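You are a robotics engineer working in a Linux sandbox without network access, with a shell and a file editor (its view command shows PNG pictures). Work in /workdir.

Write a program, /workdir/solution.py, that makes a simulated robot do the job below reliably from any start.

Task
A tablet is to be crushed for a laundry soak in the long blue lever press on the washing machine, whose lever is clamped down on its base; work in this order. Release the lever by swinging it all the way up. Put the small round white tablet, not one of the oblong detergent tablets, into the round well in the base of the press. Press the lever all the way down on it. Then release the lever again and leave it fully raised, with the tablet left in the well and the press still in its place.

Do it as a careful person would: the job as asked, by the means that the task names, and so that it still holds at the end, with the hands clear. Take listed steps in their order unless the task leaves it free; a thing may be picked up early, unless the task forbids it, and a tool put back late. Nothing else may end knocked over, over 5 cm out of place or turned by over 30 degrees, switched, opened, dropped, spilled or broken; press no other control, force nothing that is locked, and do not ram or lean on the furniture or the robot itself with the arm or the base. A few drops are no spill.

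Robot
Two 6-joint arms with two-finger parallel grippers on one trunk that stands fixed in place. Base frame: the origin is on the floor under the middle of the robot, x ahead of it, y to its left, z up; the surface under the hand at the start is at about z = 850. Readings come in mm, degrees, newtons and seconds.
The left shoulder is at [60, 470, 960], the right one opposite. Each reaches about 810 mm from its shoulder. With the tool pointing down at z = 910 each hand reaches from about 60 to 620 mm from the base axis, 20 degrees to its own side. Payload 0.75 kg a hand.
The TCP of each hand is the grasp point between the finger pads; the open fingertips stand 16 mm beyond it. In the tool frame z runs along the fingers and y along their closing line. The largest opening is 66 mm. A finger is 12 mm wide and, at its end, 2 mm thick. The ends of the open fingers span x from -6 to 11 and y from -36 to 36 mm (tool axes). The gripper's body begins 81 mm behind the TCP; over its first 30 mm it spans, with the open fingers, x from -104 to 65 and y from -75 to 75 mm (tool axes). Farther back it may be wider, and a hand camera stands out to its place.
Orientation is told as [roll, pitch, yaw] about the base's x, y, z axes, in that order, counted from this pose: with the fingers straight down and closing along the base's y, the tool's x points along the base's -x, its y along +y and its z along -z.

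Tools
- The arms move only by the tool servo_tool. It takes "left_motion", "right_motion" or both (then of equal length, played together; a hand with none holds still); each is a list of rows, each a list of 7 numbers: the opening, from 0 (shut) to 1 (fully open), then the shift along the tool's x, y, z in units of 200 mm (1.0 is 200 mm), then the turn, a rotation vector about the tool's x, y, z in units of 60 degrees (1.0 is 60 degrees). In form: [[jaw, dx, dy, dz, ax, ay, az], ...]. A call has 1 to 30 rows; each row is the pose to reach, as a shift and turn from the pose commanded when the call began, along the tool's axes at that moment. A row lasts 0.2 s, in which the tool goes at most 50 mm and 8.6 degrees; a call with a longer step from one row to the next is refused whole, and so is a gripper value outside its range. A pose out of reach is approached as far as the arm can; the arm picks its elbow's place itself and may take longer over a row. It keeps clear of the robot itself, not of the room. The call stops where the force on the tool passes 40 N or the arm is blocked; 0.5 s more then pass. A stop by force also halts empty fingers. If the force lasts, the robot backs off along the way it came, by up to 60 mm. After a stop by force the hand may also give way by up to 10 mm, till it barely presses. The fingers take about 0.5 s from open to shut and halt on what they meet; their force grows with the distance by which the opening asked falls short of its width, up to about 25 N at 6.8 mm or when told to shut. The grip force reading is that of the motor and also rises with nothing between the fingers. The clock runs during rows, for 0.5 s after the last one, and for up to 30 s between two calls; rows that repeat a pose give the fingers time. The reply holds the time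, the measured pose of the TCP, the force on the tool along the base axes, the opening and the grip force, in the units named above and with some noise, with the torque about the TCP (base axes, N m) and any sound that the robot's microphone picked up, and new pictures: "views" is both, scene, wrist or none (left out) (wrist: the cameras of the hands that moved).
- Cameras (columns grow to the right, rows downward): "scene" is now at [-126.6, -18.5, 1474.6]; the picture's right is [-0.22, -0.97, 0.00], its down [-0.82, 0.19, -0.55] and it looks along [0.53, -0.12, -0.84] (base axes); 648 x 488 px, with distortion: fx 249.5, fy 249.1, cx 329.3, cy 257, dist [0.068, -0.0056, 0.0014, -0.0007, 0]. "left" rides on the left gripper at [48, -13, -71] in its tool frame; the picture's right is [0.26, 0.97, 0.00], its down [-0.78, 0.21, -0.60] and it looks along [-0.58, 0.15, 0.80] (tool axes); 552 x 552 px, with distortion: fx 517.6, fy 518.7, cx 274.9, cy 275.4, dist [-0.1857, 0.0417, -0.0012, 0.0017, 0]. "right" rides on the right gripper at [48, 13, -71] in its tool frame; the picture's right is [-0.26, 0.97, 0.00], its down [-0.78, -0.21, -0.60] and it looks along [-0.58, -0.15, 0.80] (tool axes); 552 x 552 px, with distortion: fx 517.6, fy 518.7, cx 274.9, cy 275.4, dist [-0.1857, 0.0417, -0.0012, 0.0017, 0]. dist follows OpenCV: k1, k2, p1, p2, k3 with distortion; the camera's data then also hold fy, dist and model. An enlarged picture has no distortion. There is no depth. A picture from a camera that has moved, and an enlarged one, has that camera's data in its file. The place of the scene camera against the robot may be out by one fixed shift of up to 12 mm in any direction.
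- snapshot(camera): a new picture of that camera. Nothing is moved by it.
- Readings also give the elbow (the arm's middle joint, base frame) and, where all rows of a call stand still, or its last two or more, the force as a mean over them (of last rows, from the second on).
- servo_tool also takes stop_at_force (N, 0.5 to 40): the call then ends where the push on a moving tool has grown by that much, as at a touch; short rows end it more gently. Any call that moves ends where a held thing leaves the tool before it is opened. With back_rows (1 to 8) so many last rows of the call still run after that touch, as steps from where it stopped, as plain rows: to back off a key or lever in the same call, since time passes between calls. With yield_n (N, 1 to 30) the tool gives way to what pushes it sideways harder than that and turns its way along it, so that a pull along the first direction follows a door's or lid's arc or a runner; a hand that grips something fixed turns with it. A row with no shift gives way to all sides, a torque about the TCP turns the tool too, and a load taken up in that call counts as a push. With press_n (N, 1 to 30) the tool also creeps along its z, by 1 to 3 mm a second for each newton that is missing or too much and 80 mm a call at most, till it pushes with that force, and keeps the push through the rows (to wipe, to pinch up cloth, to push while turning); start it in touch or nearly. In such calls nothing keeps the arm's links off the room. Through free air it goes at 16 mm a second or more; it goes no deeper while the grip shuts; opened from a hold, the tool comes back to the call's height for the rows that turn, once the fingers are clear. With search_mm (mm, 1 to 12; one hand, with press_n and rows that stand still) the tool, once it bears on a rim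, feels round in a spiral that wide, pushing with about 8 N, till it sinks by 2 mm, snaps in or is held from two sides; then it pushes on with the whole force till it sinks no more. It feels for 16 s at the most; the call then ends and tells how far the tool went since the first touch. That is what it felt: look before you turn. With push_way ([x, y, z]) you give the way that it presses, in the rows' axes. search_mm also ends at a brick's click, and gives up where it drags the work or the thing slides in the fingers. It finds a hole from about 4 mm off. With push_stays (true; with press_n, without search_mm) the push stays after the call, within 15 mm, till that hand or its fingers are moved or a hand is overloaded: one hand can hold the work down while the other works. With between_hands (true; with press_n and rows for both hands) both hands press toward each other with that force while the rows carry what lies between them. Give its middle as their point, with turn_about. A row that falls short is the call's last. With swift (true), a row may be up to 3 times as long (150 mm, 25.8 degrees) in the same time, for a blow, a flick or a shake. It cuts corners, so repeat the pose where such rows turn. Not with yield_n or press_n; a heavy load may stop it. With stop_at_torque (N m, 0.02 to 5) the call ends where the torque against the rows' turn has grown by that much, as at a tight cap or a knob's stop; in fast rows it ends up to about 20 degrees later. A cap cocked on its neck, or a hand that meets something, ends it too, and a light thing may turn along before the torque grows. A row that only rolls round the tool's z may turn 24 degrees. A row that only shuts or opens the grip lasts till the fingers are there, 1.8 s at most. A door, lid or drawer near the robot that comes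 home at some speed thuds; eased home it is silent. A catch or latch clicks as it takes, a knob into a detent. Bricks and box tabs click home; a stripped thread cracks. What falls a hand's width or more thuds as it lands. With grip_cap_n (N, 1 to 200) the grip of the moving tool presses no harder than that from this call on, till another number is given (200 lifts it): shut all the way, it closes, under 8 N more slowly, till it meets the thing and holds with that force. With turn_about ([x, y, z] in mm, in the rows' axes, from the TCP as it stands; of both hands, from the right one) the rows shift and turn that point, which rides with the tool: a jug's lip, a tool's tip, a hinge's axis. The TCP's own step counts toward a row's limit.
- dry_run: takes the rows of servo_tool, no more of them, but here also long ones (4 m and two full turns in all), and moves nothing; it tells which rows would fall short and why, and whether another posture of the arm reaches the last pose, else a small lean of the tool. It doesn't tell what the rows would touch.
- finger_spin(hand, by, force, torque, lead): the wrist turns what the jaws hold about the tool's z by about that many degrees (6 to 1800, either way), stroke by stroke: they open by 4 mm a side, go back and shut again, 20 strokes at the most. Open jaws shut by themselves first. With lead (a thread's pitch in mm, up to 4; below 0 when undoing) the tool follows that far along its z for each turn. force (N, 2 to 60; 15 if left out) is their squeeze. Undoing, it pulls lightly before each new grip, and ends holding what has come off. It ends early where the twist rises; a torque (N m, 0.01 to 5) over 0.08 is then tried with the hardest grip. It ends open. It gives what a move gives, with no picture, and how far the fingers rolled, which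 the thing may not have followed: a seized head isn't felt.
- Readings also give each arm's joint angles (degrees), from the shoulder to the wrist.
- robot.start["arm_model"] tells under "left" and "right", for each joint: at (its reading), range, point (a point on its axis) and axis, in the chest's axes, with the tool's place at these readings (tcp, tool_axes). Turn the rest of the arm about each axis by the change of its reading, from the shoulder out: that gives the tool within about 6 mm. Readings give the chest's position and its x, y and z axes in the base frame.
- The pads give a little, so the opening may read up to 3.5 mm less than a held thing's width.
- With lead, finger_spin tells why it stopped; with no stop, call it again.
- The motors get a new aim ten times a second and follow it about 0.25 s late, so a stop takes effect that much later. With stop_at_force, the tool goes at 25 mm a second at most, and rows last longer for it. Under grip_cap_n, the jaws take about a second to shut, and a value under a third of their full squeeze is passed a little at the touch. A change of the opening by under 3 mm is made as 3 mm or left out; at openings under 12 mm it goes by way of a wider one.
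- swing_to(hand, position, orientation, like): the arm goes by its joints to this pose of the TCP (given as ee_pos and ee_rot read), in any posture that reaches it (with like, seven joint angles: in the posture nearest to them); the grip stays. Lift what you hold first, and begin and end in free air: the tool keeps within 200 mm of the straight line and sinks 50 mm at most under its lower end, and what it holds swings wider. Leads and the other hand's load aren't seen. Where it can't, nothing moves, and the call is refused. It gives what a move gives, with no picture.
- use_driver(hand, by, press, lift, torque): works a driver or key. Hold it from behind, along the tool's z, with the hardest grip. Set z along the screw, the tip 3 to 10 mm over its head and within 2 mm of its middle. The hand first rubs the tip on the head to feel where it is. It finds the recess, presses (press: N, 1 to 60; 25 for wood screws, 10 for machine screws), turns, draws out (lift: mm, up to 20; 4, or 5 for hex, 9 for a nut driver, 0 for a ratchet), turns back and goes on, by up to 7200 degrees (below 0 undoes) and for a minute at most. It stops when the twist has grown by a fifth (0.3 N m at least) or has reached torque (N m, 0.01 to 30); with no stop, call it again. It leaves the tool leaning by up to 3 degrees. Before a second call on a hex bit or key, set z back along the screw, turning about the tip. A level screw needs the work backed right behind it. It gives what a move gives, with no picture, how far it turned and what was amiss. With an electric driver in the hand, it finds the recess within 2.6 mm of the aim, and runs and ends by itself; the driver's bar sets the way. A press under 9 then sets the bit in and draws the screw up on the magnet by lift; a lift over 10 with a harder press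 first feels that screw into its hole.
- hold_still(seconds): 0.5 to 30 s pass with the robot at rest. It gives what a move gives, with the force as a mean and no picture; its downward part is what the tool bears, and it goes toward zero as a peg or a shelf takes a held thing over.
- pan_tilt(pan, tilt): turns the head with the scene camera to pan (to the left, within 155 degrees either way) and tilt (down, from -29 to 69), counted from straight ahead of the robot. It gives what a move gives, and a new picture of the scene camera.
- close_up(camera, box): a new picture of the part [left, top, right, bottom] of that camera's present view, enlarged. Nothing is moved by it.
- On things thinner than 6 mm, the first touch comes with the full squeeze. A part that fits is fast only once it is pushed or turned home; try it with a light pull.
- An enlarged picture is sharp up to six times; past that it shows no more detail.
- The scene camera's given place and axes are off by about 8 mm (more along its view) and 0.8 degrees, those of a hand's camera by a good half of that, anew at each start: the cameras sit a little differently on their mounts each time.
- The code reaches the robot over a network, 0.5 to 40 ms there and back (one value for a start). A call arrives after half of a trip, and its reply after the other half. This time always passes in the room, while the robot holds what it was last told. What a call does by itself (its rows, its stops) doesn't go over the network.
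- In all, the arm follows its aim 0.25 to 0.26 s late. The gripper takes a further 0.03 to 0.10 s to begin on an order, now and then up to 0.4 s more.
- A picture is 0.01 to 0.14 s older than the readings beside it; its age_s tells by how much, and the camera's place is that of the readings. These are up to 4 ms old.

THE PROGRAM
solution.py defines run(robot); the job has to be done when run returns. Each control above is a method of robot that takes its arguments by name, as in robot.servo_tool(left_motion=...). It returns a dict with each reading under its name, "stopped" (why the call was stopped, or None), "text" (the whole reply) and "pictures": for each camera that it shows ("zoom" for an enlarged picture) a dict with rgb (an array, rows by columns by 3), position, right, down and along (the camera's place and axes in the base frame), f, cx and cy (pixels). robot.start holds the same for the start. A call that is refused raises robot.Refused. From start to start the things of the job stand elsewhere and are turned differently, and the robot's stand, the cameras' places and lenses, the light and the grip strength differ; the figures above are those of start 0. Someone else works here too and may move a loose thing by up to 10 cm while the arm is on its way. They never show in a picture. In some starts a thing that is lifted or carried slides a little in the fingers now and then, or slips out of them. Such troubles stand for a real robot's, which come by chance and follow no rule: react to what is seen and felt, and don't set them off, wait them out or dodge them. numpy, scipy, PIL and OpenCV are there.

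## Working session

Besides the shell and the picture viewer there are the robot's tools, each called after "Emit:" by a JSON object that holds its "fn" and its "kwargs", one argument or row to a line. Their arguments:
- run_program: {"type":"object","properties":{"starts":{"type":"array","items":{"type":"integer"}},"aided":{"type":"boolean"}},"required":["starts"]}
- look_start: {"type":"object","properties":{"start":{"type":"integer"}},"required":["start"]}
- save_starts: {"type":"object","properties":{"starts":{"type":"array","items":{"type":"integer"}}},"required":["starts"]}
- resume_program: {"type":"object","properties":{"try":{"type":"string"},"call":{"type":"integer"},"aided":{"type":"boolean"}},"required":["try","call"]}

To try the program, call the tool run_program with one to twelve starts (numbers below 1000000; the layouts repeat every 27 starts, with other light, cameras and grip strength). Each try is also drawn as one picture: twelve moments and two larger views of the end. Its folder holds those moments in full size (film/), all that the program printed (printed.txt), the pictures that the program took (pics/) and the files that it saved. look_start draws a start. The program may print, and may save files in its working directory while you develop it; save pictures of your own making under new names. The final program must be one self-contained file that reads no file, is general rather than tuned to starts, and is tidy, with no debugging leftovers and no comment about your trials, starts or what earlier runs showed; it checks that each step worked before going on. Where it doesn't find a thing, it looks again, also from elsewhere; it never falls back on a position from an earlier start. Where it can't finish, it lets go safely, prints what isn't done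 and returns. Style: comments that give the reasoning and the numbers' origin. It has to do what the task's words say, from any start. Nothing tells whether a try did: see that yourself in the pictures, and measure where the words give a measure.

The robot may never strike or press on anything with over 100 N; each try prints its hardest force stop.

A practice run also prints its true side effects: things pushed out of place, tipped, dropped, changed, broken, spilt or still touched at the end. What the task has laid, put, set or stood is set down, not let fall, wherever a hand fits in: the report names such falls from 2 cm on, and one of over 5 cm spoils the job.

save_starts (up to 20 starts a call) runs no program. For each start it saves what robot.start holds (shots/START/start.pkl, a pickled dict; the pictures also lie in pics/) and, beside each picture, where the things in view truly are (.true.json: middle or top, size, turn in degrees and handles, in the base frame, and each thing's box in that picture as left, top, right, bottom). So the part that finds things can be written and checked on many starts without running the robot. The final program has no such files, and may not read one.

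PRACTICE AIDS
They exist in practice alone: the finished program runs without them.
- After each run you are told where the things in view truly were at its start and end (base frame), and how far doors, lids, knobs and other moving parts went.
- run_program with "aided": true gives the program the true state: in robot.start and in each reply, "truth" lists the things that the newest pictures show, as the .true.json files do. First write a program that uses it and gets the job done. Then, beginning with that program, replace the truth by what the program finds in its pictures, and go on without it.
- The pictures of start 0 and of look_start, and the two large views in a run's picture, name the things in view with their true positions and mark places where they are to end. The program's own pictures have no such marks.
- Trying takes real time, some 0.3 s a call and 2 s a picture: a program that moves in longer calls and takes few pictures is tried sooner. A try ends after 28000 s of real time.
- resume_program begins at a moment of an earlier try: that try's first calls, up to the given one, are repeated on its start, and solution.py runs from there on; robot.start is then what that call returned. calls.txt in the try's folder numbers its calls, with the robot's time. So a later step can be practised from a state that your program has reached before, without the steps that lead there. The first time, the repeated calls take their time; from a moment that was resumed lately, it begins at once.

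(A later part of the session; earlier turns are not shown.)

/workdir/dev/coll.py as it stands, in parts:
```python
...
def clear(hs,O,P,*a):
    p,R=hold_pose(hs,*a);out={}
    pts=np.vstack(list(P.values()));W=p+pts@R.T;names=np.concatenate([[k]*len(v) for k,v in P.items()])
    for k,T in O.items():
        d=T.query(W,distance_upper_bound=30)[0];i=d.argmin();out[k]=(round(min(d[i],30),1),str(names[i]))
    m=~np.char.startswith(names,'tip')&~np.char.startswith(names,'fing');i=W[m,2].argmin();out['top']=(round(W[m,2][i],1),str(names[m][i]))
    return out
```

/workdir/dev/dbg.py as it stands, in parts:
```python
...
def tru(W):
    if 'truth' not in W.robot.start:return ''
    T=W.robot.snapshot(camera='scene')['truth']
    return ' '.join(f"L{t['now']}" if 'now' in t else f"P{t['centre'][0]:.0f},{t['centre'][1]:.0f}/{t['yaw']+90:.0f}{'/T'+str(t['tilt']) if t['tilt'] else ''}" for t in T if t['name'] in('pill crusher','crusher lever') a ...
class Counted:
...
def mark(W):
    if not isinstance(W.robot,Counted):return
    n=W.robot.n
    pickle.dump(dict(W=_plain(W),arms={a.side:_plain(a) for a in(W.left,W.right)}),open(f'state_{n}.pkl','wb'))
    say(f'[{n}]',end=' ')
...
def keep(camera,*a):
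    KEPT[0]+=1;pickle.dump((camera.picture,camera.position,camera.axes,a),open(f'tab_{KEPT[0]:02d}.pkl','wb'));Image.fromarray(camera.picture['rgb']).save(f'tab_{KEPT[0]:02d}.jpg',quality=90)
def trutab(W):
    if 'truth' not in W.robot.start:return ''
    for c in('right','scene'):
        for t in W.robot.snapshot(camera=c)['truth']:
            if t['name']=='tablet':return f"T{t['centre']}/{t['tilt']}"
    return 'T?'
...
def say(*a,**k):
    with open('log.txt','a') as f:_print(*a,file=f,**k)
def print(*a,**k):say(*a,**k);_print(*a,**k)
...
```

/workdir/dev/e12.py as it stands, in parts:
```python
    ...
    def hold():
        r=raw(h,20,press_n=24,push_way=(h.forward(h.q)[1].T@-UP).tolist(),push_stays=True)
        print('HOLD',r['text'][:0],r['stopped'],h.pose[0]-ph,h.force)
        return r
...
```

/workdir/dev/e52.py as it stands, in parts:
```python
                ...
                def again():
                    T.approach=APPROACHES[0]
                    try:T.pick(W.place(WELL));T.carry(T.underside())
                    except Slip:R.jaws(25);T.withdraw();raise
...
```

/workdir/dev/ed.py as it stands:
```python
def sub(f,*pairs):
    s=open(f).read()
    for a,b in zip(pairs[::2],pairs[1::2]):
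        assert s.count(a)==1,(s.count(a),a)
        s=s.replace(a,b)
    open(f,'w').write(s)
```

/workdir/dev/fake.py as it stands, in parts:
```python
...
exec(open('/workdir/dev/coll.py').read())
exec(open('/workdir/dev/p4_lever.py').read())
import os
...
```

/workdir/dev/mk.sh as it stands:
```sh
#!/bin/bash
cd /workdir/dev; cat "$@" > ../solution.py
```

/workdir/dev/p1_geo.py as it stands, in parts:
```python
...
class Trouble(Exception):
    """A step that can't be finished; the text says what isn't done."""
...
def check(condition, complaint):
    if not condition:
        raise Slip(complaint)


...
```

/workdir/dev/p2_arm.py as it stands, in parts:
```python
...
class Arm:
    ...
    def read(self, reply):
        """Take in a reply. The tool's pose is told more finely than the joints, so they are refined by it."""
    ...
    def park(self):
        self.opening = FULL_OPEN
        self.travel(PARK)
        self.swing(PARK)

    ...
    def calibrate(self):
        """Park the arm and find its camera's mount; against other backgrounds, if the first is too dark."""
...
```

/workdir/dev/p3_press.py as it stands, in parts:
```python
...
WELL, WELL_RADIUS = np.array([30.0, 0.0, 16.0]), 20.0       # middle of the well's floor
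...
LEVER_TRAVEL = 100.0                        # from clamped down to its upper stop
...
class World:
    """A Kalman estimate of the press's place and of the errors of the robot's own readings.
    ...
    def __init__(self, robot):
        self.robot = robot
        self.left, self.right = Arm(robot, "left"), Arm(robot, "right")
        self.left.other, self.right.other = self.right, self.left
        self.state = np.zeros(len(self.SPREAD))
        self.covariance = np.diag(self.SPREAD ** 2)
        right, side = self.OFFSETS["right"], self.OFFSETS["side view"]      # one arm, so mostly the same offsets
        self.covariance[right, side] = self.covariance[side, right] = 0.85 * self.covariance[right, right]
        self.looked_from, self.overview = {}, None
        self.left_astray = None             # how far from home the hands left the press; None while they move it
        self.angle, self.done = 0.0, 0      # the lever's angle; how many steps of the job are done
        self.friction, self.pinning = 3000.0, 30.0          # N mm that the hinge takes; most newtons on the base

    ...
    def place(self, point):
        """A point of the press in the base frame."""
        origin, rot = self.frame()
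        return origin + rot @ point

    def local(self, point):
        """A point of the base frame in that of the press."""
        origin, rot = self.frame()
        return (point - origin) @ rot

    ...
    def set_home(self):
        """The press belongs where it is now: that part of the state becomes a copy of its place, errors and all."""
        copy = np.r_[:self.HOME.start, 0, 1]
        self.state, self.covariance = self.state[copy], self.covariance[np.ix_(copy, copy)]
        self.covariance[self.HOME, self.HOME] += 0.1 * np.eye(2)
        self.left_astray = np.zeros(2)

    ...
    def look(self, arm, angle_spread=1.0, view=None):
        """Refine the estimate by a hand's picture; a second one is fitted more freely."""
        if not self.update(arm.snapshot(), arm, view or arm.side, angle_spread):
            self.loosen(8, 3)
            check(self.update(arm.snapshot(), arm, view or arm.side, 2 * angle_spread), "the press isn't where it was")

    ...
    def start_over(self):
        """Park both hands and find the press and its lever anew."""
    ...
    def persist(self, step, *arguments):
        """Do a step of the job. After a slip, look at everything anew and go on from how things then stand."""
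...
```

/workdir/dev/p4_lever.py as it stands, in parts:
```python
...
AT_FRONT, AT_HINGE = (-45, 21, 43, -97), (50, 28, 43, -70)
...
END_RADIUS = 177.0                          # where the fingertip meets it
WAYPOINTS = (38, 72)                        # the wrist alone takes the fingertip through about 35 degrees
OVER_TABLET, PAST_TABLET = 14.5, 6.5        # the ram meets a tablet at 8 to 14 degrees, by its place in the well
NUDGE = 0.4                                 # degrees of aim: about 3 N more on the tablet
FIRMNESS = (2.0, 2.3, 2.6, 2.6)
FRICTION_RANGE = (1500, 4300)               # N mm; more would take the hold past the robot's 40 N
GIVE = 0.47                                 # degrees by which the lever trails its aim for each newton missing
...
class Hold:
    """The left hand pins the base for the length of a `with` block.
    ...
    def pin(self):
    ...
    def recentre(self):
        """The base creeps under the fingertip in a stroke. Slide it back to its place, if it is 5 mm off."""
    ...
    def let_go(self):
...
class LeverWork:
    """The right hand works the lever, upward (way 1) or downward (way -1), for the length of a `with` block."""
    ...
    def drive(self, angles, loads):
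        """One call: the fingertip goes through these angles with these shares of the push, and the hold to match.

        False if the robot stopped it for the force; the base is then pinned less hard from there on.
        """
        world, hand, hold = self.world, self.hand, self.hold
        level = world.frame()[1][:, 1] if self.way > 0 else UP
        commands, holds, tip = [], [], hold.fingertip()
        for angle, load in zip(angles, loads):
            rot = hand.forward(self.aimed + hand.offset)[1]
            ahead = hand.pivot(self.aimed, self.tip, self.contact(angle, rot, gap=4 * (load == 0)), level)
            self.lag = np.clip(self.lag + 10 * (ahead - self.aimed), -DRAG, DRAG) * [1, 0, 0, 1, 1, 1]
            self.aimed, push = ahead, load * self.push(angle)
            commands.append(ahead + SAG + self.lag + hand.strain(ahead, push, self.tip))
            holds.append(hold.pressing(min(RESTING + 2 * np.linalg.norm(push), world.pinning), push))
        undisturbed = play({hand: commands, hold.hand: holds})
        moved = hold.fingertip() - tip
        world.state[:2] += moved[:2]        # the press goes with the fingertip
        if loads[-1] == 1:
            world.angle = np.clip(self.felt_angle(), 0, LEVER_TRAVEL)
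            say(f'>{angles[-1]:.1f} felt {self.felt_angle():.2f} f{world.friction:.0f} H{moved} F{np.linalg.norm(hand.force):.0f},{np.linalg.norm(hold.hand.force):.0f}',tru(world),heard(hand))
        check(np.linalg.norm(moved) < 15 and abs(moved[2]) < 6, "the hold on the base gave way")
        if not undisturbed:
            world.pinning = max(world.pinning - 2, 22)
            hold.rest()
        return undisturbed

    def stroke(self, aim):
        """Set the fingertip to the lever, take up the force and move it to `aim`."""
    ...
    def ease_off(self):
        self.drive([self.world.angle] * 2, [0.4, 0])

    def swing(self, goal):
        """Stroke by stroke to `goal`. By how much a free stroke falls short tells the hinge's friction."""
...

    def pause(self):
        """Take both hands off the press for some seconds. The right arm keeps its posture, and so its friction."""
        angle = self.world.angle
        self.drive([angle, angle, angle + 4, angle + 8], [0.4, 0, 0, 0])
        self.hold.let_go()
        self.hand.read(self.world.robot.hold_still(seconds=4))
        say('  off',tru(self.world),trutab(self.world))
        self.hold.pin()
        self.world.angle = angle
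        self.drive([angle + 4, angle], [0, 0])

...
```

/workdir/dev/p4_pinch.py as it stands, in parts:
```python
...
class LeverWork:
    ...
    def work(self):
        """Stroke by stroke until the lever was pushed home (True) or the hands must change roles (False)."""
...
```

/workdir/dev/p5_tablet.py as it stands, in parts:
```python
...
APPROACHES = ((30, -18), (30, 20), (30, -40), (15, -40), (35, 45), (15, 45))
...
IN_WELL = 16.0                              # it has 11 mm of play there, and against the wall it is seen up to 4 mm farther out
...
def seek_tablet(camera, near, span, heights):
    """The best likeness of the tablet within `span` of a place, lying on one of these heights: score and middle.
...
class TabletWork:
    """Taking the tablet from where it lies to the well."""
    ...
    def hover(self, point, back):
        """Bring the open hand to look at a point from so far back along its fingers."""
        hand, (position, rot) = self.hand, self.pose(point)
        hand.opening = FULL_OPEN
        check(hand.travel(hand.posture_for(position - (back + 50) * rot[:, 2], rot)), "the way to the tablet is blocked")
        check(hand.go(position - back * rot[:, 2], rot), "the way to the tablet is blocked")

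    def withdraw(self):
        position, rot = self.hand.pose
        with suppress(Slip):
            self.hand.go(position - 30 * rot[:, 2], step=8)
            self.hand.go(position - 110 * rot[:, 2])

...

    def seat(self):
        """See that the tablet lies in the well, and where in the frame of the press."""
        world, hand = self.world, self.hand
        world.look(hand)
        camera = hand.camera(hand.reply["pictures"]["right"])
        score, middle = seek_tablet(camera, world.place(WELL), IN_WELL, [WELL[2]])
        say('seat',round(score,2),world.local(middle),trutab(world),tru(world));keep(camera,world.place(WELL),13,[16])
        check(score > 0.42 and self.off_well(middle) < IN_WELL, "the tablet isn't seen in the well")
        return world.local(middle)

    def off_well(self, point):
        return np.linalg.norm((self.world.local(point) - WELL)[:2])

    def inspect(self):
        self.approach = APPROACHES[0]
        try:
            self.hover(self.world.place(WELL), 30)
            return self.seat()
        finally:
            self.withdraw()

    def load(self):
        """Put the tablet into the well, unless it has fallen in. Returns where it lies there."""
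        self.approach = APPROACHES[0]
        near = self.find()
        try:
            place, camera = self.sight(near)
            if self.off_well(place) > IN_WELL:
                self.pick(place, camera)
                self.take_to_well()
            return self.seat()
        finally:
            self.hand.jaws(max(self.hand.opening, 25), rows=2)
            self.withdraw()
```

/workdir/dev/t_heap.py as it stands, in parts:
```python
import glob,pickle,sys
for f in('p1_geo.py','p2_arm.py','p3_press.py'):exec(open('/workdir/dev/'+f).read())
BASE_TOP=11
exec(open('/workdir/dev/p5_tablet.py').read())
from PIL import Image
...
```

View /workdir/pics/heaps2.png

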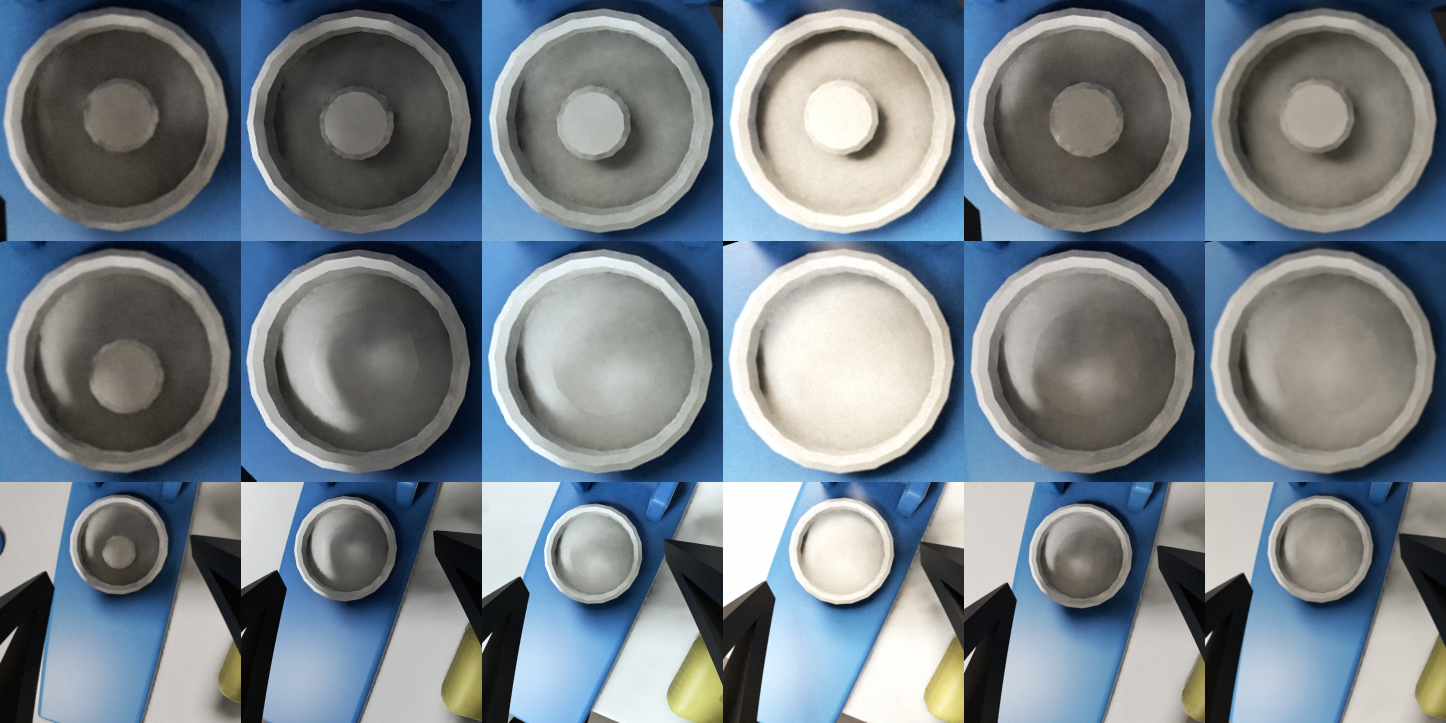

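```bash
cd /workdir; for d in 122_start39 123_start35 124_start39 125_start35 126_start39 128_start35 129_start38 131_start42 132_start39 133_start67 135_start43; do echo "## $d"; cat runs/$d/log.txt runs/$d/printed.txt 2>/dev/null | grep -v -E '^(>|pin|drag|side view|\[)' | awk '!s[$0]++' | cut -c1-170 | tail -9; done
```

```text
## 122_start39
f1601 free -0.72 [-0.73, -0.41, -0.37, -0.49, -0.72, -0.72, -0.82, -0.44, -0.57, -0.82] -10.7 felt 11.57
lab 175
## 123_start35
f3244 free -0.64 [-0.73, -0.7, -0.27, -0.37, -0.44, -0.73, -0.11, -0.56, -0.74, -0.64] -11.4 felt 11.87
lab 179
## 124_start39
e1.5 | 9.50 x1.34 F13 -8.5 T?  | 9.41 x1.24 F13 -8.4 T?  | off -8.8 T? | free -8.8 T?
e2 | 9.35 x1.69 F11 -8.3 T?  | 9.24 x1.57 F13 -8.2 T?  | off -8.7 T? | free -8.7 T?
e2.5 | 9.24 x2.07 F14 -8.1 T?  | 9.16 x1.99 F14 -8.1 T?  | off -8.7 T? | free -8.6 T?
e3 | 9.12 x2.45 F16 -8.0 T?  | 9.03 x2.36 F15 -8.0 T?  | off -8.6 T? | free -8.6 T?
e3.5 | 8.99 x2.82 F16 -8.0 T?  | 8.91 x2.74 F17 -7.9 T?  | off -8.6 T? | free -8.5 T?
e4 | 9.07 x3.41 F15 -8.0 T?  | 9.04 x3.37 F13 -7.9 T?  | off -8.5 T? | free -8.5 T?
stopped in row 1 (right hand): the force on the tool passed its limit at 40
e4.5 | 8.92 x3.75 F18 -7.9 T?  | 8.86 x3.69 F17 -7.8 T?  | off -11.0 T? | free -11.0 T?
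e5 | 9.82 x5.15 F21 -8.8 BROKEN  | 9.75 x5.08 F18 -8.7 BROKEN  | off -9.5 BROKEN | free -9.5 BROKEN
## 125_start35
e1 | 8.94 x0.86 F22 -8.5 T?  | 8.80 x0.72 F21 -8.4 T?  | off -8.7 T? | free -8.7 T?
e1.5 | 8.78 x1.20 F21 -8.2 T?  | 8.66 x1.08 F22 -8.1 T?  | off -8.8 T? | free -8.7 T?
e2 | 6.69 x-0.39 F20 -6.0 T?  | 6.60 x-0.48 F20 -5.9 T?  | off -5.9 T? | free -5.7 T?
e2.5 | 4.38 x-2.20 F19 -3.7 T?  | 4.26 x-2.33 F20 -3.6 T?  | off -3.6 T? | free -3.5 T?
e3 | 2.64 x-3.44 F19 -2.0 T?  | 2.58 x-3.50 F16 -1.9 T?  | off -1.8 T? | free -1.2 T?
e3.5 | 0.70 x-4.88 F17 0.0 T?  | 0.74 x-4.84 F13 0.0 T?  | off 0.0 T? | free 0.0 T?
e4 | 0.67 x-4.41 F14 0.0 T?  | 0.68 x-4.41 F15 0.0 T?  | off 0.0 T? | free 0.0 T?
e4.5 | 0.63 x-3.96 F16 0.0 T?  | 0.63 x-3.95 F16 0.0 T?  | off 0.0 T? | free 0.0 T?
e5 | 0.62 x-3.46 F17 0.0 T?  | 0.62 x-3.46 F15 0.0 T?  | off 0.0 T? | free 0.0 T?
## 126_start39
  File "solution.py", line 1558, in run
    print(TabletWork(W).load(),both(W.robot));mark(W)
                               ~~~~^^^^^^^^^
  File "solution.py", line 1530, in both
    d=turn(z=p['yaw']+90).T@(np.array(t['centre'])-p['centre'])
                                                   ~^^^^^^^^^^
KeyError: 'centre'
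## 128_start35
carry 16.7 T[481.0, -117.0, 884.0]/1
carry 16.7 T[519.0, 9.0, 882.0]/1
down 4 [ 0.3 -0.5  0.7] [-7.3 -7.1  7.9]
seat 0.58 [30.1  1.  19. ] T[519.0, 7.0, 869.0]/0 L-100.0 P489,4/5
f3135 free 0.20 [-0.58, 0.04, 0.23, -0.3, 0.07, -0.07, 0.34, 0.24, 0.2, 0.09] -13.0 felt 13.24
contact 10.63 tr0.78 (-10.3, 'T30,0/2')
e1 | 10.56 x0.93 F20 -10.1 T30,0/2  | 10.48 x0.85 F20 -10.1 T29,0/3  | off -10.5 T29,0/0 | free -10.4 T29,1/0
e1.5 | 10.36 x1.23 F22 -9.8 T29,0/3  | 10.24 x1.12 F21 -9.7 T29,1/3  | off -10.2 T29,0/1 | free -10.2 POWDER
lab 183
## 129_start38
grip 17.0 8.5 [1.9 0.9 2.7]
carry 17.0 T[376.0, -120.0, 887.0]/1
carry 17.0 T[413.0, 5.0, 882.0]/1
down 4 [0.6 0.5 0.3] [1.2 1.6 9.8]
seat 0.65 [30.5  1.  19. ] T[414.0, 3.0, 869.0]/0 L-100.0 P383,2/1
f1956 free -0.27 [-0.37, -0.13, -0.07, -0.27, -0.35, -0.19, -0.14, -0.27, -0.28] -12.3 felt 12.83
contact 10.84 tr0.99 (-10.1, 'T30,1/3')
e1 | 10.89 x1.05 F13 -10.1 T30,1/2  | 10.81 x0.97 F14 -10.0 T29,1/3  | off -10.3 T29,1/1 | free -10.3 POWDER
lab 167
## 131_start42
x0.5 -10.5 T30,0/2 ; x1.0 -10.5 T30,0/3 ; x1.2 -10.4 T30,0/3 ; x1.5 -10.3 T30,0/4 ; x1.8 -10.1 T30,0/5 ; x2.1 -10.1 T30,0/5 ; x2.6 -10.0 T30,0/5 ; x2.9 -10.0 T30,0/5 ; x3
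(-9.9, 'BROKEN')  (-9.9, 'BROKEN')
## 132_start39
stopped in row 2 (right hand): the force on the tool passed its limit at 40
x0.5 -10.1 T30,-1/2 ; x0.8 -10.0 T30,-1/3 ; x1.0 -9.9 T30,-1/4 ; x1.4 -9.8 T30,0/5 ; x1.7 -9.8 T29,0/5 ; x2.2 -9.7 T29,0/5 ; x2.5 -9.7 T29,0/5 ; x2.9 -9.6 T29,0/5 ; x3.2 
(-13.1, 'BROKEN')  (-13.1, 'BROKEN')
## 133_start67
x0.5 -11.0 T32,0/2 ; x0.7 -10.8 T32,0/2 ; x1.1 -10.8 T32,0/2 ; x1.4 -10.6 T32,0/3 ; x1.7 -10.5 T32,0/3 ; x1.8 -10.3 T32,0/4 ; x2.2 -10.3 T32,0/4 ; x2.5 -10.2 T31,0/4 ; x2
(-10.8, 'BROKEN')  (-10.8, 'BROKEN')
## 135_start43
x1.1 -10.6 T31,1/2  | off -10.7 T31,1/1 T30,0/1
x1.6 -10.2 T29,2/2  | off -10.3 T30,1/1 T29,1/1
x2.1 -9.5 T28,1/3  | off -10.0 T28,1/1 POWDER
```

```bash
cd /workdir/dev; for n in 66 67 68 69 70 71 72 73 74 75 76; do echo "## e$n"; cat e$n.py | cut -c1-190; done | head -150; ls /workdir/runs | awk -F_ '$1>=108 && $1<=121' | tr '\n' ' '
```

```text
## e66

def run(robot):
    t=robot.start['time']
    W=load_state(robot,*{142.9:('092_start24',107)}.get(round(t,1),('093_start34',106)))
    mark(W)
    press_down(W)
    mark(W)
## e67

def rejoin(robot,run,n):
    W=load_state(robot,run,n)
    for a in (W.left,W.right):
        a.read(robot.start);a.command=a.q+SAG
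    return W
def run(robot):
    W=rejoin(robot,'115_start24',107);L,R=W.left,W.right;W.angle=9.;W.state[:2]+=[4,-3]
    R.go(R.pose[0]+40*UP)
    with suppress(Slip):W.side_look()
    t0=robot.start['time'];print(t0,tabs(robot))
    o=mv(robot,'left',[0,0,45],3,0);print(o['time'],o['left_ee_pos'],robot.start['left_ee_pos'])
    for i in range(24):
        t=robot.hold_still(seconds=.5 if i<14 else 2)['time'];r=tabs(robot)
        if r[0] and r[0][0][2]<0:print('GONE',round(t-o['time'],1),r);return
    print('stays',t-o['time'],r)
## e68
def run(robot):
    print(robot.start['time'],tabs(robot))
    for d in ([0,10,10],[0,10,10],[0,20,20],[0,40,40],[0,80,60]):
        o=mv(robot,'left',d,4,0)
        if watch(robot,f"{o['left_ee_pos']}",[1,2,5]):return
## e69
def run(robot):
    W=load_state(robot,'092_start24',107)
    print(pulses(W,[1.5,2,2.5,3,3.5,4,4.5,5,6],[2]*9,True))
## e70
def press_down(W):
    print(pulses(W,[1,1.5,2,2.5,3,3.5,4,4.5,5,6],[2]*10,PAUSE))
    W.left.park()
    if not PAUSE:raise Trouble('end')
PAUSE=True
## e71
def run(robot):prepare(robot)
## e72
def run(robot):
    W,hold,work=restore(robot)
    c=touch(W,work);work.ease_off()
    stairs(W,hold,work,c,[1,1.5,2,2.5,3,3.5,4,4.5,5],4)
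## e73
SEAT=WELL.copy()
def run(robot):
    W=load_state(robot,*auto_state(robot))
    print(TabletWork(W).load(),both(W.robot));mark(W)
    W,hold,work=prepare(robot,W,13)
    c=touch(W,work);work.ease_off()
    stairs(W,hold,work,c,[1,1.5,2,2.5,3,3.5,4],3)
## e74
SEAT=WELL.copy()
def press_down(W):
    W,hold,work=prepare(W.robot,W,13)
    c=touch(W,work);work.ease_off()
    gentle(W,hold,work,c,[1,1.5,2,2.5,3,3.5,4,4.5,5,6])
    raise Trouble('end')
## e75
def run(robot):
    W,hold,work=restore(robot);robot=W.robot
    aim=W.aim;s=''
    for k in range(30):
        aim-=.4;ok=work.drive([aim]*2,[1,1]);h=heard(W.right)
        x=W.angle-aim-W.free
        if x>.4 or not ok:
            r=both(robot);s+=f'x{x:.1f} {r[0]} {r[1]} {h}; '
            if not ok or r[1]=='BROKEN' or x>6:break
    print(s)
    work.drive([W.angle]*5,[.8,.6,.4,.2,0]);print(both(robot),heard(W.right),hands_off(W,hold))
## e76
def run(robot):
    W,hold,work=restore(robot);robot=W.robot
    aim=W.aim;c=None
    for level in (1.3,1.7,2.1,2.5,2.9,3.3,3.7):
        s=''
        for k in range(30):
            aim-=.4;ok=work.drive([aim]*2,[1,1]);h=heard(W.right)
            x=W.angle-aim-W.free
            if x>level-.2 or not ok or h:break
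        r=both(robot);s+=f'x{x:.1f} {r[0]} {r[1]} {h}'
        work.drive([W.angle]*8,[.9,.8,.7,.6,.5,.35,.2,0]);r=both(robot);s+=f' | off {r[0]} {r[1]}'
        r=hands_off(W,hold);print(s,r[1])
        if r[1] in('POWDER','BROKEN') or not ok or h:return
        aim=W.angle-W.free+1.6
        work.drive([aim]*8,[.1,.25,.4,.55,.7,.85,1,1])
108_start24 109_start24 110_start33 111_start24 112_start24 113_start34 114_start24 115_start24 116_start24 117_start24 118_start24 119_start24 120_start24 121_start35 121_start36 121_start37 121_start38 121_start39 121_start40 
```

```bash
cd /workdir; for d in 111_start24 112_start24 113_start34 114_start24 115_start24 116_start24 117_start24 118_start24 119_start24 120_start24; do echo "## $d $(wc -l < runs/$d/calls.txt) first: $(head -1 runs/$d/calls.txt | cut -c1-80)"; cat runs/$d/log.txt runs/$d/printed.txt 2>/dev/null | grep -v -E '^(>|pin|drag|\[)' | awk '!s[$0]++' | cut -c1-200 | tail -7; done; cat dev/e6[345].py | cut -c1-200
```

```text
## 111_start24 192 first: 1 2.0 s swing_to
 free 199.2 (([377.0, -116.0, 879.0], 0), [-100.0, ([382.0, 0.0], 2.0)])
28 F [-4.7 -7.6 21. ] tip [0.1 0.4 1.5] 
 free 214.3 (([378.0, -115.0, 879.0], 0), [-100.0, ([382.0, 0.0], 2.0)])
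32 F [ 2.2  2.4 30.2] tip [1.2 1.6 1.5] 
 free 232.3 (([379.0, -114.0, 879.0], 0), [-100.0, ([382.0, 0.0], 2.0)])
36 F [-0.9 -2.7 31.8] tip [0.3 0.9 1.2] 
 free 253.0 (([379.0, -114.0, 879.0], 0), [-100.0, ([382.0, 0.0], 2.0)])
## 112_start24 244 first: 1 2.0 s swing_to
 free 252.1 (([408.0, 4.0, 869.0], 0), [-100.0, ([382.0, 0.0], 2.0)])
28 F [ 2.8  1.8 28.9] tip [0.9 1.6 0.5] 
 free 269.2 (([408.0, 5.0, 869.0], 0), [-100.0, ([382.0, 0.0], 2.0)])
32 F [ 4.5  7.1 36.3] tip [0.8 0.5 0.4] 
 free 289.9 (([409.0, 6.0, 869.0], 0), [-100.0, ([382.0, 0.0], 2.0)])
36 F [ -9.9 -14.4  32.4] tip [1.  1.2 0.6] 
 free 310.9 (([410.0, 7.0, 869.0], 0), [-100.0, ([382.0, 0.0], 2.0)])
## 113_start34 294 first: 1 1.5 s swing_to
10.3 11.6 -10.3; >9.8 felt 11.04 f3241 H[0. 0. 0.] F21,28 L-9.8 P439,32/1 
9.8 11.04 -9.8; on 11.04/-9.8 11.00/-9.7 10.95/-9.6 10.87/-9.6 10.75/-9.5 10.63/-9.3 10.49/-9.2 10.25/-9.0 10.04/-8.8 9.73/-8.5 9.44/-8.2 Fz [1.61, -1.38, 17.71]
off 9.51/-8.2 9.52/-8.2 9.55/-8.2 9.57/-8.3 9.62/-8.3 9.69/-8.3 9.77/-8.4 Fz [1.48, 1.0, 1.18]
side view 8.8 [-3.2 -0.6] 1.7 L-8.8 P438,32/1
free 393.4 GONE [-8.8, ([438.0, 32.0], 1.0)]
(([-24716.0, 40790.0, -99997.0], 1), [-8.8, ([438.0, 32.0], 1.0)])
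22.8 23.55 -22.4; 20.8 22.37 -21.2; 18.8 20.59 -19.3; 16.8 18.89 -17.7; 14.8 16.55 -15.3; 12.8 14.43 -13.1; 12.3 14.14 -12.9; 11.8 13.01 -11.8; 11.3 12.58 -11.3; 10.8 12.15 -10.9; 10.3 11.6 -10.3; 9.8
## 114_start24 279 first: 1 2.0 s swing_to
    ~~~~~~~~~~^^^
  File "solution.py", line 1346, in press_down
    check(world.angle < SURE, "the lever isn't all the way down")
    ~~~~~^^^^^^^^^^^^^^^^^^^^^^^^^^^^^^^^^^^^^^^^^^^^^^^^^^^^^^^^
  File "solution.py", line 28, in check
    raise Slip(complaint)
<run_path>.Slip: the lever isn't all the way down
## 115_start24 258 first: 1 2.0 s swing_to
    ~~~~~~~~~~~~~~^^
  File "solution.py", line 878, in bear_down
    check(-9 < self.fingertip()[2] - TOP_Z - BASE_TOP < 7, "the fingertip isn't on the base")
    ~~~~~^^^^^^^^^^^^^^^^^^^^^^^^^^^^^^^^^^^^^^^^^^^^^^^^^^^^^^^^^^^^^^^^^^^^^^^^^^^^^^^^^^^^
  File "solution.py", line 28, in check
    raise Slip(complaint)
<run_path>.Slip: the fingertip isn't on the base
## 116_start24 311 first: 1 2.0 s swing_to
219.8 (None, None)
222.2 [434.3, 44.2, 889.9] [436.3, 41.8, 882.2]
stays 55.19999999999999 (None, None)
## 117_start24 324 first: 1 2.0 s swing_to
229.1 (None, None)
231.3 [437.0, 43.7, 888.4] [440.1, 40.9, 881.9]
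stays 55.099999999999966 (None, None)
## 118_start24 254 first: 1 2.0 s swing_to
side view 9.0 [ 1.3 -5.1] -0.7 L-8.9 P387,-5/-2
228.2 (([410.0, -4.0, 869.0], 0), [-8.9, ([387.0, -5.0], -2.0)])
241.8 [434.0, 46.4, 891.8] [440.1, 40.9, 881.5]
stays 39.30000000000001 (([407.0, 1.0, 869.0], 1), [-8.9, ([384.0, 0.0], 0.0)])
## 119_start24 295 first: 1 2.0 s swing_to
281.1 (([407.0, 1.0, 869.0], 1), [-8.9, ([384.0, 0.0], 0.0)])
## 120_start24 249 first: 1 2.0 s swing_to
    ahead = hand.pivot(self.aimed, self.tip, self.contact(angle, rot, gap=4 * (load == 0)), level)
  File "solution.py", line 262, in pivot
    check(np.linalg.norm(miss) < 3, "the lever is out of reach")
    ~~~~~^^^^^^^^^^^^^^^^^^^^^^^^^^^^^^^^^^^^^^^^^^^^^^^^^^^^^^^
  File "solution.py", line 28, in check
    raise Slip(complaint)
<run_path>.Slip: the lever is out of reach

def rejoin(robot,run,n):
    W=load_state(robot,run,n)
    for a in (W.left,W.right):
        a.read(robot.start);a.command=a.q+SAG
    return W
def run(robot):
    W=rejoin(robot,'093_start33',141);L,R=W.left,W.right
    L.opening=0;W.angle=9.2;W.state[:2]+=[4,5]
    print(tabs(robot))
    p,r=L.pose;L.go(p-15*r[:,2]);L.go(p-80*r[:,2]);L.go(p-80*r[:,2]+[0,80,60])
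    for i in range(6):
        if watch(robot,'free, lever down',[1,2,5]):break
    Image.fromarray(R.snapshot()['rgb']).save('z.png')

def run(robot):
    n=68 if robot.start['time']<125 else 107
    W=load_state(robot,'092_start24',n);T=TabletWork(W);R=W.right
    if n==68: place,cam=T.sight(T.find())
    else:
        T.hover(W.place(WELL),30);place=W.place(T.seat())-3*UP
    top=place+6*UP
    rot=T.pose(top,approach=(12,-18))[1];TIP=np.array([0,0,16.])
    R.go(top+40*UP-rot@TIP,rot);R.jaws(0)
    for f in (8,12,16,20,24,28,32,36):
        R.go(top+8*UP-rot@TIP,rot);R.settle(top+8*UP-rot@TIP,rot)
        R.go(top-4*UP-rot@TIP,rot,step=3);q=R.q
        f0=R.force.copy()
        for k in (.4,.7,1): R.send([q+SAG+R.strain(q,-f*k*UP,TIP)]*3)
        print(f,'F',R.force,'tip',R.pose[0]+R.pose[1]@TIP-top,heard(R))
        R.send([R.q+SAG]*2);R.go(top+40*UP-rot@TIP,rot)
        if watch(robot,' free',[1,5]):break
    R.jaws(66);T.hover(place,40)
    Image.fromarray(R.snapshot()['rgb']).save('z.png')

def lev(robot):
    T=robot.snapshot(camera='scene')['truth']
    return [t['now'] for t in T if t['name']=='crusher lever'][0]
def series(robot,work,tag,secs):
    R=work.hand;out=[f'{work.felt_angle():.2f}/{lev(robot)}']
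    for s in secs:
        R.read(robot.hold_still(seconds=s));work.hold.hand.read(R.reply)
        out.append(f'{work.felt_angle():.2f}/{lev(robot)}'+heard(R)[-12:])
    print(tag,' '.join(out),'Fz',R.reply['right_mean force'])
def run(robot):
    W=load_state(robot,'093_start34',151)
    with Hold(W,AT_FRONT) as hold:
        with LeverWork(hold,-1) as work:
            work.stroke(26)
            print('f',W.friction)
            series(robot,work,'1.0',[1,2,4,8])
            for load in (.75,.5,.25):
                a=work.felt_angle();work.drive([a]*2,[load]*2);series(robot,work,load,[1,2,4,8])
            aim=work.felt_angle()-2
            while aim>9.6:
                work.drive([aim]*2,[1,1]);print(round(aim,1),round(W.angle,2),lev(robot),end='; ');aim-=2 if aim>14 else .5
            series(robot,work,'on',[.5,.5,1,1,2,2,4,4,8,8])
            a=work.felt_angle();work.drive([a]*2,[.1,.1]);series(robot,work,'off',[.5,.5,1,2,4,8])
            work.ease_off()
    watch(robot,'free',[1,4]);print(tabs(robot))
```

```bash
cd /workdir; cat dev/p6_v2.py | head -60 | cut -c1-160; for n in 59 60 61 62; do echo "## e$n"; cut -c1-180 dev/e$n.py; done; for d in $(ls runs | awk -F_ '$1>=101 && $1<=110'); do echo "## $d"; cat runs/$d/printed.txt 2>/dev/null | grep -v -E '^(>|pin|drag|\[)' | awk '!s[$0]++' | cut -c1-160 | tail -3; done
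```

```text
# ------------------------------------------------------------------ the job

RAM_FACE = 21.0                             # under the hinge, with the lever level
SURE = 1.2                                  # degrees to which the side view tells the lever's angle


def resting_angle(seat):
    """The lever's angle when the ram bears on the tablet: its face meets the tablet's edge nearest the hinge."""
    x, _, z = HINGE - seat - [TABLET_RADIUS, 0, TABLET_HALF]
    return np.degrees(np.arcsin(RAM_FACE / np.hypot(x, z)) - np.arctan2(z, x))


def lift_lever(hold):
    for _ in range(3):
        with LeverWork(hold, 1) as work:
            work.swing(LEVER_TRAVEL + 5)    # aimed past the stop, so that the lever is pushed against it
        if hold.world.angle > LEVER_TRAVEL + 0.3:           # at its stop, the side view reads 101
            return
        hold.recentre()
    check(hold.world.angle > LEVER_TRAVEL - SURE, "the lever isn't all the way up")


def release(world):
    with Hold(world, AT_FRONT) as hold:
        lift_lever(hold)


def press_and_release(world, seat):
    """From 38 degrees down and up again, one hold does; the press is never loose while its ram is on the tablet."""
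    if not world.pressed and world.angle > WAYPOINTS[0] + 10:
        with Hold(world, AT_HINGE) as hold, LeverWork(hold, -1) as work:
            work.swing(WAYPOINTS[0])
        mark(world)
    with Hold(world, AT_FRONT) as hold:
        if not world.pressed:
            with LeverWork(hold, -1) as work:
                work.press_home(resting_angle(seat))
            check(world.angle < resting_angle(seat) + SURE, "the lever isn't down on the tablet")
            world.pressed = True
        lift_lever(hold)


def run(robot):
    robot=Counted(robot)
    try:
        world = World(robot)
        for arm in (world.left, world.right):
            arm.swing(PARK)
            arm.find_mount([robot.start["pictures"][arm.side], arm.snapshot()])
        world.start_over()
        world.set_home()
        mark(world)
        world.persist(release, world)
        world.left.park()
        mark(world)
        tablet = TabletWork(world)
        seat = world.persist(tablet.load)
        mark(world)
## e59

def run(robot):
    W=load_state(robot,'093_start33',141)
    with Hold(W,AT_FRONT) as hold:
        with LeverWork(hold,-1) as work:
            work.stroke(13);work.ease_off()
    if watch(robot,'13 deg, free',[1,4,10]):return
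    with Hold(W,AT_FRONT) as hold:
        with LeverWork(hold,-1) as work:
            work.press_home(8.8)
        if watch(robot,'pressed, pinned',[1,4]):return
    if watch(robot,'pressed, free',[1,4,10]):return
    with Hold(W,AT_FRONT) as hold:
        lift_lever(hold)
        if watch(robot,'raised, pinned',[1,4]):return
    if watch(robot,'raised, free',[1,4,10,30]):return
## e60
from PIL import Image
def run(robot):
    ims=[]
    for s in [0,.5,1,2,5,10]:
        if s:robot.hold_still(seconds=s)
        o=robot.close_up(camera='scene',box=[285,230,365,310]);ims.append(cv2.resize(o['pictures']['zoom']['rgb'],(300,300)))
        print(s,[t['centre'] for t in o['truth'] if t['name']=='tablet'])
    Image.fromarray(np.hstack(ims)).save('z.png')
## e61

def run(robot):
    W=load_state(robot,'093_start33',141);L=W.left
    L.read(robot.start);L.command=L.q+SAG;L.opening=0
    ims=[]
    def z(tag):
        o=robot.close_up(camera='scene',box=[305,245,350,290]);im=cv2.resize(o['pictures']['zoom']['rgb'],(240,240))
        cv2.putText(im,tag,(5,20),0,.6,(255,0,0),2);ims.append(im)
        print(tag,[t['centre'] for t in o['truth'] if t['name']=='tablet'],L.pose[0])
    z('start');robot.hold_still(seconds=10);z('10 s')
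    for i in range(3):
        L.go(L.pose[0]+6*UP);z(f'up {i}');robot.hold_still(seconds=3);z('3 s')
    Image.fromarray(np.hstack(ims)).save('z.png')
## e62

def run(robot):
    W=load_state(robot,'092_start24',N);T=TabletWork(W);R=W.right
    place,cam=T.sight(T.find());T.pick(place,cam);T.carry(T.underside())
    R.go(R.pose[0]+[0,0,230])
    cup=np.array([540,136,925.])
    for tilt in (66,70,74,78,82,86):
        rot=leaning(tilt,50);m=R.joints_for(cup-rot@GRIP,rot)[1];print(tilt,m)
        if m<2:break
    R.go(np.array([380,60,1100.]),rot);R.go(cup+[-60,-30,80]-rot@GRIP,rot);R.go(cup-rot@GRIP,rot,step=10);R.settle(cup-rot@GRIP,rot)
    print(tabs(robot),R.width)
    R.jaws(30);print(heard(R))
    R.go(cup+[-40,-30,90]-rot@GRIP,leaning(55,50));R.jaws(66)
    for i in range(3):
        if watch(robot,'cup',[1,5,20]):break
    Image.fromarray(R.snapshot()['rgb']).save('z.png')
N=68
## 101_start33
shake 28 1 None 214.5 (([459.0, -12.0, 869.0], 0), [-100.0, ([435.0, -14.0], 4.0)])
shake 28 1 None 224.4 (([459.0, -12.0, 869.0], 0), [-100.0, ([435.0, -14.0], 4.0)])
shake 28 1 None 234.2 (([460.0, -13.0, 869.0], 0), [-100.0, ([436.0, -15.0], 4.0)])
## 102_start34
 free 292.9 (([462.0, 32.0, 869.0], 1), [-8.8, ([440.0, 32.0], 1.0)])
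level 1.2 aim 6.8 felt 9.04 trail 0.87 [-8.3] [-7.5] ([-10723.0, 58796.0, -59997.0], 4)
 pinned 357.7 GONE [-7.8, ([440.0, 32.0], 1.0)]
## 103_start33
13 deg, free 269.0 (([466.0, -9.0, 869.0], 0), [-10.4, ([443.0, -11.0], 2.0)])
pressed, pinned 314.4 GONE [-9.5, ([444.0, -13.0], 3.0)]
## 104_start33
right off 343.2 (None, None)
right off 353.3 (None, None)
right off 363.4 (None, None)
## 105_start33
301.7 None
307.2 None
317.8 None
## 106_start33
2 []
5 []
10 []
## 107_start33
3 s [[-24700.0, 40750.0, -99997.0]] [398.5  18.9 893.5]
up 2 [[-24700.0, 40750.0, -99997.0]] [397.4  19.8 901. ]
3 s [[-24700.0, 40750.0, -99997.0]] [397.4  19.8 901. ]
## 108_start24
  File "solution.py", line 28, in check
    raise Slip(complaint)
<run_path>.Slip: the right hand can't reach [534. 129. 934.]
## 109_start24
cup 172.6 (([538.0, 137.0, 857.0], 0), [-100.0, ([459.0, 5.0], 9.0)])
cup 200.2 (([538.0, 137.0, 857.0], 0), [-100.0, ([459.0, 5.0], 9.0)])
cup 227.7 (([538.0, 137.0, 857.0], 0), [-100.0, ([459.0, 5.0], 9.0)])
## 110_start33
(([466.0, -8.0, 869.0], 0), [-9.0, ([442.0, -10.0], 2.0)])
free, lever down 263.7 GONE [-9.0, ([436.0, 9.0], -7.0)]
```

```bash
cd /workdir/dev; python - <<'EOF'
from ed import sub
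s=open('p4_lever.py').read()
i=s.index('    def pause(self):')
s=s[:i]+'''    def nudge(self, aim, loads=(1, 1)):
        """Move the aim a little; returns by how much the lever then trails it."""
        check(self.drive([aim] * len(loads), loads), "the stroke was stopped")
        return self.world.angle - aim

    def pause(self):
        """Take both hands off the press for some seconds. The right arm keeps its posture, and so its friction."""
        world, angle = self.world, self.world.angle
        self.drive([angle, angle, angle + 4, angle + 8], [0.4, 0, 0, 0])
        self.hold.let_go()
        world.robot.hold_still(seconds=4)
        say('  off',tru(world),trutab(world))
        self.hold.pin()
        self.drive([angle + 4, angle], [0, 0])

    def crush(self):
        """Press on the tablet, a little harder each time, till the ram goes through it.

        Pressed firmly, the tablet crumbles once the press is left alone, and only
        then does the lever go on. Forced in one go, it flies into splinters.
        """
        world = self.world
        aim = world.angle + 1
        check(self.stroke(aim), "the stroke was stopped")
        trails = [world.angle - aim]
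        while world.angle > OVER_TABLET:
            aim -= 1
            trails.append(self.nudge(aim))
            check(trails[-1] < 6, "the lever doesn't go on")
        trail = free = np.median(trails[-4:])               # with nothing under the ram
        say('free',round(free,2),round(world.friction),trutab(world))
        while world.angle > PAST_TABLET:
            missing = free + FIRMNESS[world.presses] - trail
            if missing > 0:
                aim -= min(missing + 0.1, NUDGE)
                trail = self.nudge(aim)
                continue
            world.presses += 1
            say('  extra',round(trail-free,2),round(world.angle,2),tru(world),trutab(world))
            if world.presses == len(FIRMNESS):
                break
            self.pause()
            aim = world.angle - free + 1    # light and slow at first, since the ram may lie on the tablet
            trail = self.nudge(aim, [0.2, 0.5, 0.8, 1, 1])
        self.ease_off()

    def press_home(self):
        """The last degrees, and 4 N more than the hinge's friction against the stop."""
        check(self.stroke(0.5), "the stroke was stopped")
        self.drive([0.5] * 4, 1 + np.array([2, 4, 4, 4]) * END_RADIUS / self.world.friction)
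        self.ease_off()
'''
open('p4_lever.py','w').write(s)
sub('p4_lever.py','''FIRMNESS = (2.0, 2.3, 2.6, 2.6)
''','''# By how much more than a free lever it may trail its aim in each press on the tablet: from about 12 N
# on the tablet to just under what splinters one. The last press only feels whether it has crumbled.
FIRMNESS = (1.6, 2.1, 2.5, 2.9, 3.3, 1.6)
''','if loads[-1] == 1:','if loads[-1] >= 1:')
sub('p3_press.py','''        self.angle, self.done = 0.0, 0      # the lever's angle; how many steps of the job are done
''','''        self.angle, self.presses = 0.0, 0   # the lever's angle; how often it has been pressed on the tablet
''')
s=open('p5_tablet.py').read()
i=s.index('    def seat(self):');j=s.index('    def load(self):')
s=s[:i]+'''    def off_well(self, point):
        return np.linalg.norm((self.world.local(point) - WELL)[:2])

    def seen_in_well(self):
        """Whether the hand's camera shows the tablet, or lumps of it, in the well. Its powder lies flat and has no edge."""
        world, hand = self.world, self.hand
        world.look(hand)
        camera = hand.camera(hand.reply["pictures"]["right"])
        score, middle = seek_tablet(camera, world.place(WELL), IN_WELL, [WELL[2]])
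        say('seat',round(score,2),world.local(middle),trutab(world),tru(world));keep(camera,world.place(WELL),13,[16])
        return score > 0.42 and self.off_well(middle) < IN_WELL

    def uncrushed(self):
        self.approach = APPROACHES[0]
        try:
            self.hover(self.world.place(WELL), 30)
            return self.seen_in_well()
        finally:
            self.withdraw()

'''+s[j:]
open('p5_tablet.py','w').write(s)
sub('p5_tablet.py','''"""Put the tablet into the well, unless it has fallen in. Returns where it lies there."""''','''"""Put the tablet into the well, unless it has fallen in."""''',
'''            return self.seat()
        finally:
            self.hand.jaws''','''            check(self.seen_in_well(), "the tablet isn't seen in the well")
        finally:
            self.hand.jaws''')
open('p6_main.py','w').write('''

# ------------------------------------------------------------------ the job

STEPS = ("release the lever", "put the tablet into the well", "press the lever all the way down on it", "release the lever again")
SURE = 1.2                                  # degrees to which the side view tells the lever's angle


def release(world):
    with Hold(world, AT_FRONT) as hold:
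        for _ in range(3):
            with LeverWork(hold, 1) as work:
                work.swing(LEVER_TRAVEL + 5)                # aimed past the stop, so that the lever is pushed against it
            if world.angle > LEVER_TRAVEL + 0.3:            # at its stop, the side view reads 101
                break
            hold.recentre()
        check(world.angle > LEVER_TRAVEL - SURE, "the lever isn't all the way up")
    world.left.park()


def press_down(world):
    """Press the lever all the way down, unless the tablet withstands every press."""
    if world.presses == len(FIRMNESS):
        return
    if PAST_TABLET < world.angle < RUN_UP + 3:              # left there by a slip; the free lever has to be felt first
        release(world)
    with Hold(world, AT_HINGE) as hold, LeverWork(hold, -1) as work:
        if world.angle > PAST_TABLET:
            work.swing(RUN_UP)
            work.crush()
        if world.angle <= PAST_TABLET:
            work.press_home()
    world.left.park()
    say('DOWN',round(world.angle,1),tru(world))
    check(world.angle < SURE or world.presses == len(FIRMNESS), "the lever isn't all the way down")


def do_job(world, done):
    """The steps in their order; each is added to `done` once it has been seen to hold."""
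    tablet = TabletWork(world)
    world.left.calibrate()
    world.right.calibrate()
    world.start_over()
    world.set_home()
    for _ in range(3):
        mark(world)
        world.persist(release, world)
        done.add(STEPS[0])
        mark(world)
        world.persist(tablet.load)
        done.add(STEPS[1])
        mark(world)
        world.persist(press_down, world)
        if world.presses:
            break
        done.clear()                        # the ram met nothing, so the tablet has been moved meanwhile
    else:
        raise Trouble("the ram doesn't meet the tablet")
    if world.angle < SURE:
        done.add(STEPS[2])
    mark(world)
    world.persist(release, world)
    done.add(STEPS[3])
    mark(world)
    if world.persist(tablet.uncrushed) or STEPS[2] not in done:
        done.discard(STEPS[2])
        raise Trouble("the tablet hasn't crumbled, and more force would splinter it")


def run(robot):
    robot=Counted(robot)
    world, done = World(robot), set()
    try:
        do_job(world, done)
        print("Done: the tablet lies crushed in the well, and the lever is fully raised.")
    except (Trouble, Slip, robot.Refused) as trouble:       # each step lets go on its way out
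        print(f"Stopped, as {trouble}. Not done: {'; '.join(s for s in STEPS if s not in done) or 'the last look into the well'}.")
    for arm in (world.right, world.left):
        with suppress(Slip):
            arm.park()
''')
sub('p4_lever.py','''OVER_TABLET, PAST_TABLET = 14.5, 6.5        # the ram meets a tablet at 8 to 14 degrees, by its place in the well
''','''RUN_UP = 21.0                               # from here the lever goes down in small steps
OVER_TABLET, PAST_TABLET = 14.5, 6.5        # the ram meets a tablet at 8 to 14 degrees, by its place in the well
''')
EOF
cat > final.sh <<'EOF'
#!/bin/bash
cd /workdir/dev; cat p0_head.py p1_geo.py p2_arm.py p3_press.py p4_lever.py p5_tablet.py p6_main.py | grep -v -E '^\s*(say\(|mark\(|note\(|robot=Counted\(robot\))' > ../solution.py
python - <<'P'
import ast;ast.parse(open('/workdir/solution.py').read())
P
grep -n -E 'say\(|mark\(world|note\(|keep\(|tru\(|trutab|Counted' ../solution.py; wc -l ../solution.py
EOF
chmod +x final.sh
cat > p0_head.py <<'EOF'
"""Crush a tablet in the lever press: release the lever, load the well, press, release again.

The press is found by fitting a model of its edges to the pictures, which also
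corrects the arms' own readings. The left hand pins the loose base whenever the
right hand works the lever, and the right hand carries the tablet. Every step is
checked by eye or by feel; after a slip the hands let go, and it is tried anew.
"""

EOF
./mk.sh p1_geo.py p2_arm.py p3_press.py p4_lever.py p5_tablet.py p6_main.py dbg.py; python -c "import ast;ast.parse(open('/workdir/solution.py').read())"
```

```text
(no output)
```

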